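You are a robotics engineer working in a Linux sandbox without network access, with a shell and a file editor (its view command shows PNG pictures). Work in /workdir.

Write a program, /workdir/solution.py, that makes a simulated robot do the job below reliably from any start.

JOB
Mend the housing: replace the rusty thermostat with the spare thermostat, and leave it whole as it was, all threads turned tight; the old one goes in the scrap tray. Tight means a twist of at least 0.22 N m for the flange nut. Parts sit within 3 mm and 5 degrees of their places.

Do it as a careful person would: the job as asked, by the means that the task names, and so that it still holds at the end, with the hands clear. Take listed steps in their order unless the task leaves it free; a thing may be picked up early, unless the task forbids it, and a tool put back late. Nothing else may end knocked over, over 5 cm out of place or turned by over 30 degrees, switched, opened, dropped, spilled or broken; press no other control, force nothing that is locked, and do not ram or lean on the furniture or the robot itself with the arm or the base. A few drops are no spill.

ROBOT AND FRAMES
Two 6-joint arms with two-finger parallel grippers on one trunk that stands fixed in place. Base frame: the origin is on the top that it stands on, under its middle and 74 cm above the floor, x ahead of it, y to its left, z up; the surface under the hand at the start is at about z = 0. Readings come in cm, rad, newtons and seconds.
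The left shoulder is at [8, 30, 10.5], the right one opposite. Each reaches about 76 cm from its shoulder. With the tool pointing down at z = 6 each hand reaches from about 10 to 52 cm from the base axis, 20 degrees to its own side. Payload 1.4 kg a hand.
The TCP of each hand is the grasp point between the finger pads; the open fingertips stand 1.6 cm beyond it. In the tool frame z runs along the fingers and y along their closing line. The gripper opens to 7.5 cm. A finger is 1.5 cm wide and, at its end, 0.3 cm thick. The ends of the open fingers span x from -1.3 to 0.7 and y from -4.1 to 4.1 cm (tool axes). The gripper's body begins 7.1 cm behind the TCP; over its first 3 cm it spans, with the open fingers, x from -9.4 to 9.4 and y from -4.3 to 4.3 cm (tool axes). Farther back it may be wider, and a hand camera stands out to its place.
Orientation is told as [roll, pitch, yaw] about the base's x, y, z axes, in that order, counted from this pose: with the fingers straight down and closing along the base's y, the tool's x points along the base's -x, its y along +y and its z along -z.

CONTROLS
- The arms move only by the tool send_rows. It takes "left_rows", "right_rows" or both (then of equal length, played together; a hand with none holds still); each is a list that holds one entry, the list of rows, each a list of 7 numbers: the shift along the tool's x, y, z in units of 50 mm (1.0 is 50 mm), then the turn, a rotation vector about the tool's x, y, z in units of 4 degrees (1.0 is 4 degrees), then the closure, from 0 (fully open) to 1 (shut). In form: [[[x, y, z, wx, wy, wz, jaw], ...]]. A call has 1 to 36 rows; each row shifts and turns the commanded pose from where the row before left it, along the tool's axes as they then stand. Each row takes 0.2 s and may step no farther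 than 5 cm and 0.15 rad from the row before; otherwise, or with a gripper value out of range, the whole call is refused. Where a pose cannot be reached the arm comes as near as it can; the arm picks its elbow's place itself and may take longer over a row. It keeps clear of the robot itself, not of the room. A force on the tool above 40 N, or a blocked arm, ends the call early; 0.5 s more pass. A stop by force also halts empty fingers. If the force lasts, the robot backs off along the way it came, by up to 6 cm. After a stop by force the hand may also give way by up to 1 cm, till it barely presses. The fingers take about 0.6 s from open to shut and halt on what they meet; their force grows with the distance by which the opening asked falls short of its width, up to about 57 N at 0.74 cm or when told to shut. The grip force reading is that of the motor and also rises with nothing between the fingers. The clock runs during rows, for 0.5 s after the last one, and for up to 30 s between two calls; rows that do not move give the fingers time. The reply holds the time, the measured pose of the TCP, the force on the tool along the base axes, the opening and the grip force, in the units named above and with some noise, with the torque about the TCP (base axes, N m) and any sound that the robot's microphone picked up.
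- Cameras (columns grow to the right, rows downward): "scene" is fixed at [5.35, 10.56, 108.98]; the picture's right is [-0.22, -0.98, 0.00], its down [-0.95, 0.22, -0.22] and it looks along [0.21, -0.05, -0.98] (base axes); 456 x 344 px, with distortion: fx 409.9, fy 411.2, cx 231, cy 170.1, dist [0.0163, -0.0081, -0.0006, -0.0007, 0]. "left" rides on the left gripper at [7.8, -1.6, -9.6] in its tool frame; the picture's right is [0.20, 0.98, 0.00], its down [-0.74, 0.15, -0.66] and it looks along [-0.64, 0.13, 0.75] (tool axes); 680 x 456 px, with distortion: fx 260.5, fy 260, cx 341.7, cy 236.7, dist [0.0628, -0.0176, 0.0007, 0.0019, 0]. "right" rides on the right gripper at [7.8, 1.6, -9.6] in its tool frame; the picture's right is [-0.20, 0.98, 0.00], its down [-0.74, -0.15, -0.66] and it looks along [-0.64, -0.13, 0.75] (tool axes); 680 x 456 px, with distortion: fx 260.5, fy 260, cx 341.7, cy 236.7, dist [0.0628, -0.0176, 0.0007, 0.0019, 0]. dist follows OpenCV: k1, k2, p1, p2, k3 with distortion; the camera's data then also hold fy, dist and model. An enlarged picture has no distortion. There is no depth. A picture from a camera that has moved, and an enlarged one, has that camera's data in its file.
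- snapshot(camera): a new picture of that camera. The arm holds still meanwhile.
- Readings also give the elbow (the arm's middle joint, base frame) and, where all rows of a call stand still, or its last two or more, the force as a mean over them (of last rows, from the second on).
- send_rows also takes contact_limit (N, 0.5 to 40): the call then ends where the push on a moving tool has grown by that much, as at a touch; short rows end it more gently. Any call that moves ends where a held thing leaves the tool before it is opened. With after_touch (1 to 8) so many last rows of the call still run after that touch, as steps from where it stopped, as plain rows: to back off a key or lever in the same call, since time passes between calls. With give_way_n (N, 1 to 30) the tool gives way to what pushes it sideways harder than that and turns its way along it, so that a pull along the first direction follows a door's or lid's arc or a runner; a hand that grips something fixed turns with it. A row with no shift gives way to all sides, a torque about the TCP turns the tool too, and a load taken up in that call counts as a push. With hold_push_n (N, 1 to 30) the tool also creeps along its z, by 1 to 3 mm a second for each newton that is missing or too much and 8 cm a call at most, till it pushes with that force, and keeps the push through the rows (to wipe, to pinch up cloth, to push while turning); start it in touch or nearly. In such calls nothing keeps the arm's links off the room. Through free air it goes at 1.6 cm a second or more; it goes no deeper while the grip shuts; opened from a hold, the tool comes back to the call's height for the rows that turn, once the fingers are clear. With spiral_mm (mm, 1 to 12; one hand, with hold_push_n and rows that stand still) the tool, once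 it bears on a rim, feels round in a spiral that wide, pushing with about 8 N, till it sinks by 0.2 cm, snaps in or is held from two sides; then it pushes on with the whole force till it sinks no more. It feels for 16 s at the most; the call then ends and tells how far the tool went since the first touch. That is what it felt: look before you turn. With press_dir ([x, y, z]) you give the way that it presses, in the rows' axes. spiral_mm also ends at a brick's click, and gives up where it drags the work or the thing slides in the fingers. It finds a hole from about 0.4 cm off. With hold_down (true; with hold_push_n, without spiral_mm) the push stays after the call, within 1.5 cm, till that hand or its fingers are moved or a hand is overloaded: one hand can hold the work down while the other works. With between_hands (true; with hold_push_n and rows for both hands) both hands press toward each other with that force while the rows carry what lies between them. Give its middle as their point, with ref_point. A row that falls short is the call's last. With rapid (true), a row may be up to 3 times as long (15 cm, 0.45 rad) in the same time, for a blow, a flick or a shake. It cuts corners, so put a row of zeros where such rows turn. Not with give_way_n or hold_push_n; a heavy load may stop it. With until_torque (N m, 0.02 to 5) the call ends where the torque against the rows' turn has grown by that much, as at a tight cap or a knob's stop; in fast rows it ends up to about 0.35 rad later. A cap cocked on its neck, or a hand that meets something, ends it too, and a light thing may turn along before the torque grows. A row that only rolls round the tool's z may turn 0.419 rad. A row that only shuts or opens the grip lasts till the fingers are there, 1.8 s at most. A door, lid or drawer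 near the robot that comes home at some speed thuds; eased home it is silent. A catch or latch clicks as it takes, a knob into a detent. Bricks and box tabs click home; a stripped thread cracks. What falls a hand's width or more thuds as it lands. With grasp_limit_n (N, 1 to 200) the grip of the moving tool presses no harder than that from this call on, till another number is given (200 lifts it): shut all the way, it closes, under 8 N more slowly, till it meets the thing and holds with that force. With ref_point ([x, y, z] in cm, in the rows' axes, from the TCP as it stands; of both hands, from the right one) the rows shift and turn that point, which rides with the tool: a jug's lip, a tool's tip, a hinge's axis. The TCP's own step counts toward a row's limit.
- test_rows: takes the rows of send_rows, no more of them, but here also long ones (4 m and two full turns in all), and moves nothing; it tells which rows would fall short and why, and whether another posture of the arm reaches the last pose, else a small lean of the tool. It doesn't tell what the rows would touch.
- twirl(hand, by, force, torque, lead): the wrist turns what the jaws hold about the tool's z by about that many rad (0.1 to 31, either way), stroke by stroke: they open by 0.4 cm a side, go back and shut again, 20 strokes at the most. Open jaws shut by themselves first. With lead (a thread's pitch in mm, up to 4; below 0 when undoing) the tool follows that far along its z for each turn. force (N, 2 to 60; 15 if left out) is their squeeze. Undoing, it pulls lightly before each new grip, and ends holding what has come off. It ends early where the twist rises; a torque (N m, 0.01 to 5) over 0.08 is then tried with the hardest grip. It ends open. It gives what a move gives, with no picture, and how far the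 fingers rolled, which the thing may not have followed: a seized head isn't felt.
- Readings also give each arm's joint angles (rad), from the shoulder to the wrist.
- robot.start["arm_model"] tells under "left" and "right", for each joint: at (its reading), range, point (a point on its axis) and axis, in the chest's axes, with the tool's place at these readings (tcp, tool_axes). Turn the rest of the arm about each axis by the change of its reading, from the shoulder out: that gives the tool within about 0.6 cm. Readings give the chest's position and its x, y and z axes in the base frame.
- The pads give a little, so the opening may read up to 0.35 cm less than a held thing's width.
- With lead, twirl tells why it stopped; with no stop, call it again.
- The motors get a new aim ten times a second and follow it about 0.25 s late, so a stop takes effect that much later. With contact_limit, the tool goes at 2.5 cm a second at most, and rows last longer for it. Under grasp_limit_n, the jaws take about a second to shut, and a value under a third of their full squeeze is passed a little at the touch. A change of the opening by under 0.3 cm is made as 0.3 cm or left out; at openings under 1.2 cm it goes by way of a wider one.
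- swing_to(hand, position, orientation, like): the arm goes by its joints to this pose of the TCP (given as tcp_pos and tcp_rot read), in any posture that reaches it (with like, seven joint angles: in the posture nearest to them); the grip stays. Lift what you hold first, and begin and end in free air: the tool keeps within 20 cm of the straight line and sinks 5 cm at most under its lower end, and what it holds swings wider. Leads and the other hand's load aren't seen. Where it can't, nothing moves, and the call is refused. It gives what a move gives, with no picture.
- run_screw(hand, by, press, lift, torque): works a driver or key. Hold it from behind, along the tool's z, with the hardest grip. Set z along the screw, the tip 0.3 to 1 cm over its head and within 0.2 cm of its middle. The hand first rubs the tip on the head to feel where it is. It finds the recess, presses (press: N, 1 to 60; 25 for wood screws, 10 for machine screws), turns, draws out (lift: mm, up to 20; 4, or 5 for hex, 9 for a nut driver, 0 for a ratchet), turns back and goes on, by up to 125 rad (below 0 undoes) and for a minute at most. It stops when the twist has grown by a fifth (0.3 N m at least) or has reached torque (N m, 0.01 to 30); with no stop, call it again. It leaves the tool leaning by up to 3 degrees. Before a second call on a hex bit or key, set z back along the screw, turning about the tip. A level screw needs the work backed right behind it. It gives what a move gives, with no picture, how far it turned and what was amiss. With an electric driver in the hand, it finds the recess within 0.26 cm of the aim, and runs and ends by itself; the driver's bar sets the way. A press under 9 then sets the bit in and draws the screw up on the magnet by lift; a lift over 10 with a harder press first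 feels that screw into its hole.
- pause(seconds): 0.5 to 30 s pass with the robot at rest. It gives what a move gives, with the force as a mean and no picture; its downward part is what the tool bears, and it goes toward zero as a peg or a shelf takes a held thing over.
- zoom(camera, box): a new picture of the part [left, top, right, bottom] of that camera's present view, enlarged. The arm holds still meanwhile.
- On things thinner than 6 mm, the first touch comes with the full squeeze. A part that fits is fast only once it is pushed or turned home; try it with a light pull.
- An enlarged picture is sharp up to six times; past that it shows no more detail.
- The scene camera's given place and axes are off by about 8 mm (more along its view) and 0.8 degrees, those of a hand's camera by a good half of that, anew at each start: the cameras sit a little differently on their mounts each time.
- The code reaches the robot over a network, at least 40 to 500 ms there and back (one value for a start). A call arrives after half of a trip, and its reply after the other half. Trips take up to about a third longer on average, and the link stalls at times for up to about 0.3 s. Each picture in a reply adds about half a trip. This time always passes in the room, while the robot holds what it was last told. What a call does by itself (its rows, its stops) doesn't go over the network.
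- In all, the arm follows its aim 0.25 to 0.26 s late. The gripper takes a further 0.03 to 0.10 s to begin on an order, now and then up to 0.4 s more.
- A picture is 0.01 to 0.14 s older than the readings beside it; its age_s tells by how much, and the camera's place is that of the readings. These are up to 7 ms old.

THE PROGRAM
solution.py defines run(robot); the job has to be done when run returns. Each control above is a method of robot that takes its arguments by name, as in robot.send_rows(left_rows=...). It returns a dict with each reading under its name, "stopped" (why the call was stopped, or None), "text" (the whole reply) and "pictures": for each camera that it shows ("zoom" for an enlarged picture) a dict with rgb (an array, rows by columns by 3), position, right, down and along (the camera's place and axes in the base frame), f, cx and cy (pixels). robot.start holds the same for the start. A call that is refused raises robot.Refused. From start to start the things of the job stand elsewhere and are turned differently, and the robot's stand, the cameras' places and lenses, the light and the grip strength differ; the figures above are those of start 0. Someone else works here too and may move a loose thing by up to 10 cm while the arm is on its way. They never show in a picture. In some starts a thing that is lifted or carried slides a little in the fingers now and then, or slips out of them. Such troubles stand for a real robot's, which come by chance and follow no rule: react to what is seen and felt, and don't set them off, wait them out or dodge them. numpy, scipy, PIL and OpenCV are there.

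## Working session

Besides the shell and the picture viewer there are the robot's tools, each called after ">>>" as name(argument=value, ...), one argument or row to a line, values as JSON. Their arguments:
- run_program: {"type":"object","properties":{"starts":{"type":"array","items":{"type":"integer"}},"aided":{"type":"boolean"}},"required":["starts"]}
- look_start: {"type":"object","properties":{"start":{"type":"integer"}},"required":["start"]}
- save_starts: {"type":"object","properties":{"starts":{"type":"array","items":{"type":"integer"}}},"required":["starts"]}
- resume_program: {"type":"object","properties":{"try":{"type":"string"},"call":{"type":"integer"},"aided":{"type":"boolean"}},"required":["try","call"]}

Start 0 reads:
t: 0.0
left_tcp_pos: [39.84, 29.66, 11.24]
left_tcp_rot: [-0.005, 0.014, 0.002]
left_contact_force: [0.0, -0.3, 0.8]
left_torque: [0.04, -0.01, 0.03]
left_width: 7.5
left_grasp_force: 0.0
left_joint angles: [0.007, 0.445, 0.0, 1.332, 1.379, 1.566, 0.007]
left_elbow: [19.41, 29.9, 34.3]
right_tcp_pos: [39.84, -29.67, 11.9]
right_tcp_rot: [0.009, 0.03, 0.019]
right_contact_force: [-0.3, -0.7, 0.4]
right_torque: [0.0, 0.02, 0.01]
right_width: 7.5
right_grasp_force: 0.1
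right_joint angles: [0.007, 0.463, 0.0, 1.281, 1.428, 1.564, -0.01]
right_elbow: [19.8, -29.89, 34.1]
chest position: [0.0, 0.02, 10.52]
chest axes: [[1.0, 0.0, 0.0], [0.0, 1.0, 0.0], [0.0, 0.0, 1.0]]
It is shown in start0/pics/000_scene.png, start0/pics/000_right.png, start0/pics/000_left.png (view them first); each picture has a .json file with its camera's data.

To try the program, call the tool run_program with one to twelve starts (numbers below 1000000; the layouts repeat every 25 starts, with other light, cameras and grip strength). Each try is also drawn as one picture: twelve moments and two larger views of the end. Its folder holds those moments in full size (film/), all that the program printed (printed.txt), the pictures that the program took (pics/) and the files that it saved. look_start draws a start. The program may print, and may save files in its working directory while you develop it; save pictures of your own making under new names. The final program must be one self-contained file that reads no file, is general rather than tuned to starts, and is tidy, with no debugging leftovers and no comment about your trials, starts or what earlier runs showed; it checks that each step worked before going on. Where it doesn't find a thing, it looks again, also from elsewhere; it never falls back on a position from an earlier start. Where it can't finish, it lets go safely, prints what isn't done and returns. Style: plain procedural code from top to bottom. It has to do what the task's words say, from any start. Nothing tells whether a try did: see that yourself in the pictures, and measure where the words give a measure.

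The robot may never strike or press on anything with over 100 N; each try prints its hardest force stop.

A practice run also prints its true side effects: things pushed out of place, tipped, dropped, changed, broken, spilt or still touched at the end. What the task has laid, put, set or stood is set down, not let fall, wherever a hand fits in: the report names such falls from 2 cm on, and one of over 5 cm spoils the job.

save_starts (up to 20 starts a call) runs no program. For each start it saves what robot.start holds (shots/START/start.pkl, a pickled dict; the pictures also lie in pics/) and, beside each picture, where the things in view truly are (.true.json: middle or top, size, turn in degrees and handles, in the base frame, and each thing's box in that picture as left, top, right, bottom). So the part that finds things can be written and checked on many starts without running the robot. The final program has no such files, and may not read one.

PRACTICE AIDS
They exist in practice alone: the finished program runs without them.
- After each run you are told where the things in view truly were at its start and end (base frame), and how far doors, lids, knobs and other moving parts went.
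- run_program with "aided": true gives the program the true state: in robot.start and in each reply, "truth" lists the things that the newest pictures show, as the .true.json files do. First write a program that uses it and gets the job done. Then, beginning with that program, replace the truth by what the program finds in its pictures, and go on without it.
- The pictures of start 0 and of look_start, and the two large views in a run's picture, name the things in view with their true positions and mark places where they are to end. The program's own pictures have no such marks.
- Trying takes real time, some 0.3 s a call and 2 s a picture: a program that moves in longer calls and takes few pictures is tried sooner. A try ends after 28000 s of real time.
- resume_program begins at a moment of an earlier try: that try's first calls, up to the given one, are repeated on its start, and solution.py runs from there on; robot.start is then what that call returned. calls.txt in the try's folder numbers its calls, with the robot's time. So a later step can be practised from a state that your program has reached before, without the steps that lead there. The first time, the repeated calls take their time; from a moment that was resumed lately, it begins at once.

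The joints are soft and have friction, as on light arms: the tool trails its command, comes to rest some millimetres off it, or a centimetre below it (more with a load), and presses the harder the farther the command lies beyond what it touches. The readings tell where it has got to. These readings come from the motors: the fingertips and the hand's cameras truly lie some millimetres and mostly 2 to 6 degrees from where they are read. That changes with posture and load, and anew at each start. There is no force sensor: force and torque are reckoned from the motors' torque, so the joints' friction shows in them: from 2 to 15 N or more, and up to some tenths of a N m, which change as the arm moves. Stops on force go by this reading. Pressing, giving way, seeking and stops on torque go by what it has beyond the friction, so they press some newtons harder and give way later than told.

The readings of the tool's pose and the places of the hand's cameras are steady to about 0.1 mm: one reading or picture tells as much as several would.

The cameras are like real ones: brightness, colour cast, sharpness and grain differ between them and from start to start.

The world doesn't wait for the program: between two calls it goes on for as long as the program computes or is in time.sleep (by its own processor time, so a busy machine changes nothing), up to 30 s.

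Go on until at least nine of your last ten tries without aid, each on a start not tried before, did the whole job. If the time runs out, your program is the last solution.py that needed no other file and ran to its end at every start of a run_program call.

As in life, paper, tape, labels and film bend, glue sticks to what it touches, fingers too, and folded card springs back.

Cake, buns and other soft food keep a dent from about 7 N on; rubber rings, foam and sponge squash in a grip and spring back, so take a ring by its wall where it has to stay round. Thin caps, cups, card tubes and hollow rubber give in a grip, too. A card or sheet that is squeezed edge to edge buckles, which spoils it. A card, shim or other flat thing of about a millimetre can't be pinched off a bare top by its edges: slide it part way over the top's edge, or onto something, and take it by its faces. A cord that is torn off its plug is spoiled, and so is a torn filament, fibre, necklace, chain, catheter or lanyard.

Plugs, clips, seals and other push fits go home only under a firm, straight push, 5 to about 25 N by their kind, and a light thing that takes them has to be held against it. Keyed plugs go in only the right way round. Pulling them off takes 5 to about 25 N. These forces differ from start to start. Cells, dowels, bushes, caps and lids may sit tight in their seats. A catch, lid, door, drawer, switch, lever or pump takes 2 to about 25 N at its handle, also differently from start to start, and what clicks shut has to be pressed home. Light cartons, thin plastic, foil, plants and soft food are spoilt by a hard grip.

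```bash
cd /workdir; ls -laR . | head -60; cat start0/pics/*.json; nproc; free -g; python3 -V
```

```text
.:
total 16
drwxr-xr-x  4 agent agent 4096 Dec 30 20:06 .
drwxr-xr-x 22 root  root  4096 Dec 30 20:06 ..
drwxr-xr-x  2 agent agent 4096 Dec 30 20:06 pics
drwxr-xr-x  3 agent agent 4096 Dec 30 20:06 start0

./pics:
total 8
drwxr-xr-x 2 agent agent 4096 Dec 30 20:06 .
drwxr-xr-x 4 agent agent 4096 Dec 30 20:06 ..

./start0:
total 12
drwxr-xr-x 3 agent agent 4096 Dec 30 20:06 .
drwxr-xr-x 4 agent agent 4096 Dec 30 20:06 ..
drwxr-xr-x 2 agent agent 4096 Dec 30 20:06 pics

./start0/pics:
total 996
drwxr-xr-x 2 agent agent   4096 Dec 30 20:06 .
drwxr-xr-x 3 agent agent   4096 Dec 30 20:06 ..
-rw-r--r-- 1 agent agent    272 Jan  1  1970 000_left.json
-rw-r--r-- 1 agent agent 356253 Jan  1  1970 000_left.png
-rw-r--r-- 1 agent agent    274 Jan  1  1970 000_right.json
-rw-r--r-- 1 agent agent 370720 Jan  1  1970 000_right.png
-rw-r--r-- 1 agent agent    275 Jan  1  1970 000_scene.json
-rw-r--r-- 1 agent agent 266672 Jan  1  1970 000_scene.png
{"position": [32.24, 27.95, 21.04], "right": [-0.2031, 0.9792, -0.0018], "down": [0.7464, 0.156, 0.647], "along": [0.6339, 0.1301, -0.7625], "f": 260.5, "cx": 341.7, "cy": 236.7, "fy": 260.0, "dist": [0.0628, -0.0176, 0.0007, 0.0019, 0], "model": "radial", "age_s": 0.093}{"position": [32.36, -28.18, 21.75], "right": [0.1852, 0.9827, 0.0027], "down": [0.7595, -0.1449, 0.634], "along": [0.6235, -0.1155, -0.7732], "f": 260.5, "cx": 341.7, "cy": 236.7, "fy": 260.0, "dist": [0.0628, -0.0176, 0.0007, 0.0019, 0], "model": "radial", "age_s": 0.084}{"position": [5.35, 10.56, 108.98], "right": [-0.221, -0.9753, 0.0], "down": [-0.9517, 0.2157, -0.2187], "along": [0.2133, -0.0483, -0.9758], "f": 409.9, "cx": 231.0, "cy": 170.1, "fy": 411.2, "dist":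 [0.0163, -0.0081, -0.0006, -0.0007, 0], "model": "radial", "age_s": 0.088}2
               total        used        free      shared  buff/cache   available
Mem:               3           0           3           0           0           3
Swap:              0           0           0
Python 3.13.15
```

View /workdir/start0/pics/000_scene.png

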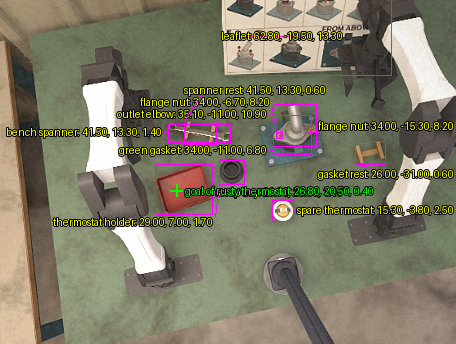

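View /workdir/start0/pics/000_right.png

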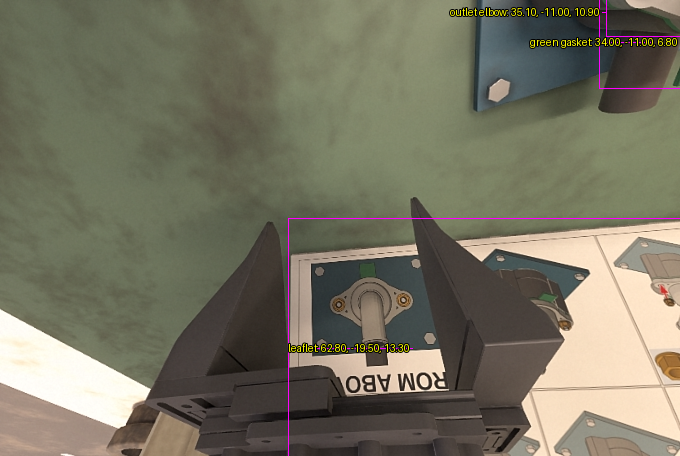

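View /workdir/start0/pics/000_left.png

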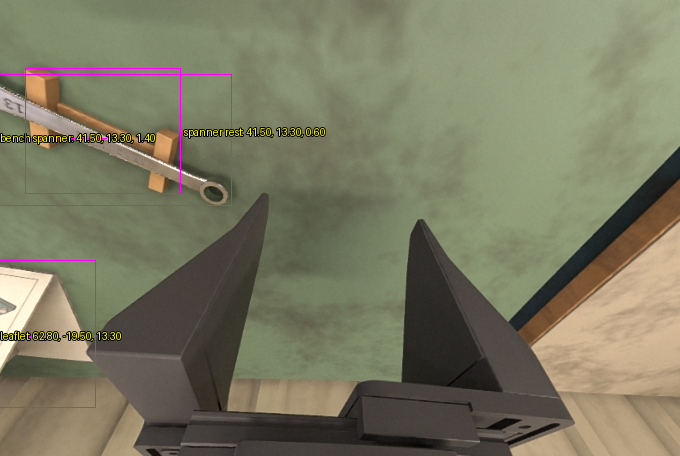

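>>> save_starts(
  starts=[0,1,2,3,4,5,6,7,8,9,10,11],
)

```text
shots/0: start.pkl, pics/000_scene.true.json, pics/000_right.true.json, pics/000_left.true.json
shots/1: start.pkl, pics/000_scene.true.json, pics/000_right.true.json, pics/000_left.true.json
shots/2: start.pkl, pics/000_scene.true.json, pics/000_right.true.json, pics/000_left.true.json
shots/3: start.pkl, pics/000_scene.true.json, pics/000_right.true.json, pics/000_left.true.json
shots/4: start.pkl, pics/000_scene.true.json, pics/000_right.true.json, pics/000_left.true.json
shots/5: start.pkl, pics/000_scene.true.json, pics/000_right.true.json, pics/000_left.true.json
shots/6: start.pkl, pics/000_scene.true.json, pics/000_right.true.json, pics/000_left.true.json
shots/7: start.pkl, pics/000_scene.true.json, pics/000_right.true.json, pics/000_left.true.json
shots/8: start.pkl, pics/000_scene.true.json, pics/000_right.true.json, pics/000_left.true.json
shots/9: start.pkl, pics/000_scene.true.json, pics/000_right.true.json, pics/000_left.true.json
shots/10: start.pkl, pics/000_scene.true.json, pics/000_right.true.json, pics/000_left.true.json
shots/11: start.pkl, pics/000_scene.true.json, pics/000_right.true.json, pics/000_left.true.json
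```

>>> look_start(
  start=1,
)

```text
t: 0.0
left_tcp_pos: [39.42, 29.58, 11.33]
left_tcp_rot: [-0.007, 0.033, 0.0]
left_contact_force: [-0.2, -0.5, 0.3]
left_torque: [0.0, 0.0, 0.04]
left_width: 7.5
left_grasp_force: 0.1
left_joint angles: [0.007, 0.447, 0.0, 1.328, 1.4, 1.564, 0.007]
left_elbow: [19.4, 29.9, 34.3]
right_tcp_pos: [39.83, -29.62, 11.94]
right_tcp_rot: [0.005, 0.031, -0.001]
right_contact_force: [-0.6, 0.3, -0.2]
right_torque: [0.01, 0.03, 0.0]
right_width: 7.5
right_grasp_force: 0.0
right_joint angles: [0.007, 0.464, 0.0, 1.279, 1.431, 1.566, 0.009]
right_elbow: [19.8, -29.91, 34.1]
chest position: [-0.0, 0.01, 10.5]
chest axes: [[1.0, 0.0, 0.0], [0.0, 1.0, 0.0], [0.0, 0.0, 1.0]]
pictures: runs/002_start1/pics/000_scene.png, runs/002_start1/pics/000_right.png, runs/002_start1/pics/000_left.png
```

```bash
cd /workdir; ls -R shots/0 runs; cat shots/0/pics/000_scene.true.json; echo; python3 -c "
import pickle
s=pickle.load(open('shots/0/start.pkl','rb'))
for k,v in s.items():
    if k=='pictures':
        for c,p in v.items(): print(c,{a:(b if a!='rgb' else b.shape) for a,b in p.items()})
    else: print(k,v)
"; pip list 2>/dev/null
```

```text
runs:
002_start1

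runs/002_start1:
pics

runs/002_start1/pics:
000_left.json
000_left.png
000_right.json
000_right.png
000_scene.json
000_scene.png

shots/0:
pics
start.pkl

shots/0/pics:
000_left.json
000_left.png
000_left.true.json
000_right.json
000_right.png
000_right.true.json
000_scene.json
000_scene.png
000_scene.true.json
{"time_s": 0.0, "things": [{"name": "spare thermostat", "centre": [15.3, -3.8, 2.5], "size": [5.4, 5.4, 5.0], "yaw": 83.0, "tilt": 0, "foot_top_z": [0.0, 5.0], "box": [272, 200, 293, 221]}, {"name": "green gasket", "centre": [34.0, -11.0, 6.8], "size": [11.1, 10.8, 0.3], "yaw": -90.0, "tilt": 0, "foot_top_z": [6.6, 6.9], "box": [273, 115, 311, 154]}, {"name": "outlet elbow", "centre": [35.1, -11.0, 10.9], "size": [11.1, 8.9, 8.0], "yaw": -90.0, "tilt": 0, "foot_top_z": [6.9, 14.9], "box": [273, 104, 316, 146]}, {"name": "flange nut", "centre": [34.0, -6.7, 8.2], "size": [1.7, 1.7, 0.8], "yaw": -90.0, "tilt": 0, "foot_top_z": [7.8, 8.6], "box": [276, 132, 282, 138]}, {"name": "flange nut", "centre": [34.0, -15.3, 8.2], "size": [1.7, 1.7, 0.8], "yaw": -90.0, "tilt": 0, "foot_top_z": [7.8, 8.6], "box": [307, 125, 315, 132]}, {"name": "scrap", "top": [26.8, 20.5, 0.4], "size": [12.4, 9.4], "yaw": -83.0}, {"name": "gasket rest", "centre": [26.0, -31.0, 0.6], "size": [6.8, 5.0, 1.2], "yaw": -90.0, "tilt": 0, "foot_top_z": [0.0, 1.2], "box": [355, 141, 385, 164]}, {"name": "scrap tray", "centre": [26.8, 20.5, 1.1], "size": [13.0, 10.0, 2.2], "yaw": -83.0, "tilt": 0, "foot_top_z": [0.0, 2.2], "box": [155, 164, 212, 214]}, {"name": "bench spanner", "centre": [41.5, 13.3, 1.4], "size": [17.4, 3.0, 0.9], "yaw": -112.0, "tilt": 2, "foot_top_z": [0.9, 1.9], "handles": [[41.4, 13.2, 1.4]], "box": [168, 124, 230, 142]}, {"name": "spanner rest", "centre": [41.5, 13.3, 0.6], "size":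 [8.0, 5.0, 1.2], "yaw": -112.0, "tilt": 0, "foot_top_z": [0.0, 1.2], "box": [184, 121, 216, 144]}, {"name": "leaflet", "centre": [62.8, -19.5, 13.3], "size": [42.0, 19.3, 26.5], "yaw": -100.0, "tilt": 0, "foot_top_z": [0.0, 26.5], "box": [221, -7, 391, 75]}, {"name": "thermostat holder", "centre": [29.0, 7.0, 1.7], "size": [6.8, 6.8, 3.3], "yaw": -90.0, "tilt": 0, "foot_top_z": [0.0, 3.3], "box": [219, 160, 244, 184]}]}
stopped None
text t: 0.0
left_tcp_pos: [39.84, 29.66, 11.24]
left_tcp_rot: [-0.005, 0.014, 0.002]
left_contact_force: [0.0, -0.3, 0.8]
left_torque: [0.04, -0.01, 0.03]
left_width: 7.5
left_grasp_force: 0.0
left_joint angles: [0.007, 0.445, 0.0, 1.332, 1.379, 1.566, 0.007]
left_elbow: [19.41, 29.9, 34.3]
right_tcp_pos: [39.84, -29.67, 11.9]
right_tcp_rot: [0.009, 0.03, 0.019]
right_contact_force: [-0.3, -0.7, 0.4]
right_torque: [0.0, 0.02, 0.01]
right_width: 7.5
right_grasp_force: 0.1
right_joint angles: [0.007, 0.463, 0.0, 1.281, 1.428, 1.564, -0.01]
right_elbow: [19.8, -29.89, 34.1]
chest position: [0.0, 0.02, 10.52]
chest axes: [[1.0, 0.0, 0.0], [0.0, 1.0, 0.0], [0.0, 0.0, 1.0]]
t 0.0
left_tcp_pos [39.84, 29.66, 11.24]
left_tcp_rot [-0.005, 0.014, 0.002]
left_contact_force [0.0, -0.3, 0.8]
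left_torque [0.04, -0.01, 0.03]
left_width 7.5
left_grasp_force 0.0
left_joint angles [0.007, 0.445, 0.0, 1.332, 1.379, 1.566, 0.007]
left_elbow [19.41, 29.9, 34.3]
right_tcp_pos [39.84, -29.67, 11.9]
right_tcp_rot [0.009, 0.03, 0.019]
right_contact_force [-0.3, -0.7, 0.4]
right_torque [0.0, 0.02, 0.01]
right_width 7.5
right_grasp_force 0.1
right_joint angles [0.007, 0.463, 0.0, 1.281, 1.428, 1.564, -0.01]
right_elbow [19.8, -29.89, 34.1]
chest position [0.0, 0.02, 10.52]
chest axes [[1.0, 0.0, 0.0], [0.0, 1.0, 0.0], [0.0, 0.0, 1.0]]
scene {'position': array([  5.35,  10.56, 108.98]), 'right': array([-0.221 , -0.9753,  0.    ]), 'down': array([-0.9517,  0.2157, -0.2187]), 'along': array([ 0.2133, -0.0483, -0.9758]), 'f': 409.9, 'cx': 231.0, 'cy': 170.1, 'fy': 411.2, 'dist': array([ 0.0163, -0.0081, -0.0006, -0.0007,  0.    ]), 'model': 'radial', 'age_s': 0.088, 'rgb': (344, 456, 3)}
right {'position': array([ 32.36, -28.18,  21.75]), 'right': array([0.1852, 0.9827, 0.0027]), 'down': array([ 0.7595, -0.1449,  0.634 ]), 'along': array([ 0.6235, -0.1155, -0.7732]), 'f': 260.5, 'cx': 341.7, 'cy': 236.7, 'fy': 260.0, 'dist': array([ 0.0628, -0.0176,  0.0007,  0.0019,  0.    ]), 'model': 'radial', 'age_s': 0.084, 'rgb': (456, 680, 3)}
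left {'position': array([32.24, 27.95, 21.04]), 'right': array([-0.2031,  0.9792, -0.0018]), 'down': array([0.7464, 0.156 , 0.647 ]), 'along': array([ 0.6339,  0.1301, -0.7625]), 'f': 260.5, 'cx': 341.7, 'cy': 236.7, 'fy': 260.0, 'dist': array([ 0.0628, -0.0176,  0.0007,  0.0019,  0.    ]), 'model': 'radial', 'age_s': 0.093, 'rgb': (456, 680, 3)}
arm_model {'left': {'at': [0.00663, 0.44541, 0.00017, 1.33081, 1.37951, 1.56591, 0.00768], 'range': [[-2.58309, 3.01942], [-1.53589, 2.05949], [0.0, 0.0], [0.03491, 3.05433], [-1.53589, 1.53589], [0.03491, 3.10669], [-2.05949, 2.05949]], 'point': [[6.0, 30.0, -4.09], [8.0, 29.98, 0.0], [8.0, 29.98, 0.0], [19.37, 29.91, 23.83], [44.58, 29.74, 24.7], [48.43, 29.72, 17.25], [44.43, 29.72, 13.77]], 'axis': [[0.0, 0.0, -1.0], [0.0067, 1.0, 0.0], [0.0, 0.0, 0.0], [0.0067, 1.0, 0.0], [0.0067, 1.0, 0.0], [0.9999, -0.0067, -0.0141], [0.0142, 0.0048, 0.9999]], 'slides': [False, False, False, False, False, False, False], 'tcp': [39.84, 29.66, 0.74], 'tool_axes': [[-0.9999, -0.001, 0.0142], [-0.0011, 1.0, -0.0048], [-0.0142, -0.0048, -0.9999]]}, 'right': {'at': [0.00768, 0.46321, 0.0, 1.28177, 1.42698, 1.56294, -0.01134], 'range': [[-2.58309, 3.01942], [-1.53589, 2.05949], [0.0, 0.0], [0.03491, 3.05433], [-1.53589, 1.53589], [0.03491, 3.10669], [-2.05949, 2.05949]], 'point': [[6.0, -30.0, -4.09], [8.0, -29.98, 0.0], [8.0, -29.98, 0.0], [19.8, -29.89, 23.62], [44.97, -29.7, 25.28], [48.69, -29.67, 17.76], [44.63, -29.68, 14.36]], 'axis': [[0.0, 0.0, 1.0], [-0.0077, 1.0, 0.0], [0.0, 0.0, 0.0], [-0.0077, 1.0, 0.0], [-0.0077, 1.0, 0.0], [-0.9995, -0.0077, 0.0304], [-0.0305, 0.0076, -0.9995]], 'slides': [False, False, False, False, False, False, False], 'tcp': [39.84, -29.66, 1.4], 'tool_axes': [[-0.9994, -0.019, 0.0303], [-0.0187, 0.9998, 0.0082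], [-0.0305, 0.0076, -0.9995]]}}
```

View /workdir/runs/002_start1/pics/000_scene.png

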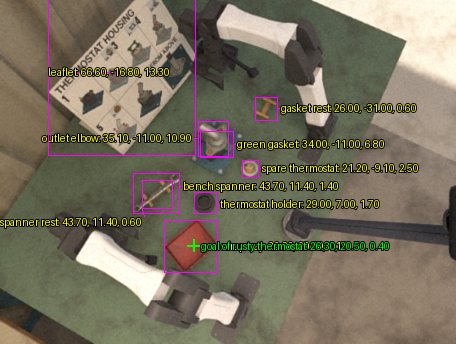

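>>> save_starts(
  starts=[12,13,14,15,16,17,18,19,20,21,22,23,24,25,26,27],
)

```text
shots/12: start.pkl, pics/000_scene.true.json, pics/000_right.true.json, pics/000_left.true.json
shots/13: start.pkl, pics/000_scene.true.json, pics/000_right.true.json, pics/000_left.true.json
shots/14: start.pkl, pics/000_scene.true.json, pics/000_right.true.json, pics/000_left.true.json
shots/15: start.pkl, pics/000_scene.true.json, pics/000_right.true.json, pics/000_left.true.json
shots/16: start.pkl, pics/000_scene.true.json, pics/000_right.true.json, pics/000_left.true.json
shots/17: start.pkl, pics/000_scene.true.json, pics/000_right.true.json, pics/000_left.true.json
shots/18: start.pkl, pics/000_scene.true.json, pics/000_right.true.json, pics/000_left.true.json
shots/19: start.pkl, pics/000_scene.true.json, pics/000_right.true.json, pics/000_left.true.json
shots/20: start.pkl, pics/000_scene.true.json, pics/000_right.true.json, pics/000_left.true.json
shots/21: start.pkl, pics/000_scene.true.json, pics/000_right.true.json, pics/000_left.true.json
shots/22: start.pkl, pics/000_scene.true.json, pics/000_right.true.json, pics/000_left.true.json
shots/23: start.pkl, pics/000_scene.true.json, pics/000_right.true.json, pics/000_left.true.json
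shots/24: start.pkl, pics/000_scene.true.json, pics/000_right.true.json, pics/000_left.true.json
shots/25: start.pkl, pics/000_scene.true.json, pics/000_right.true.json, pics/000_left.true.json
shots/26: start.pkl, pics/000_scene.true.json, pics/000_right.true.json, pics/000_left.true.json
shots/27: start.pkl, pics/000_scene.true.json, pics/000_right.true.json, pics/000_left.true.json
```

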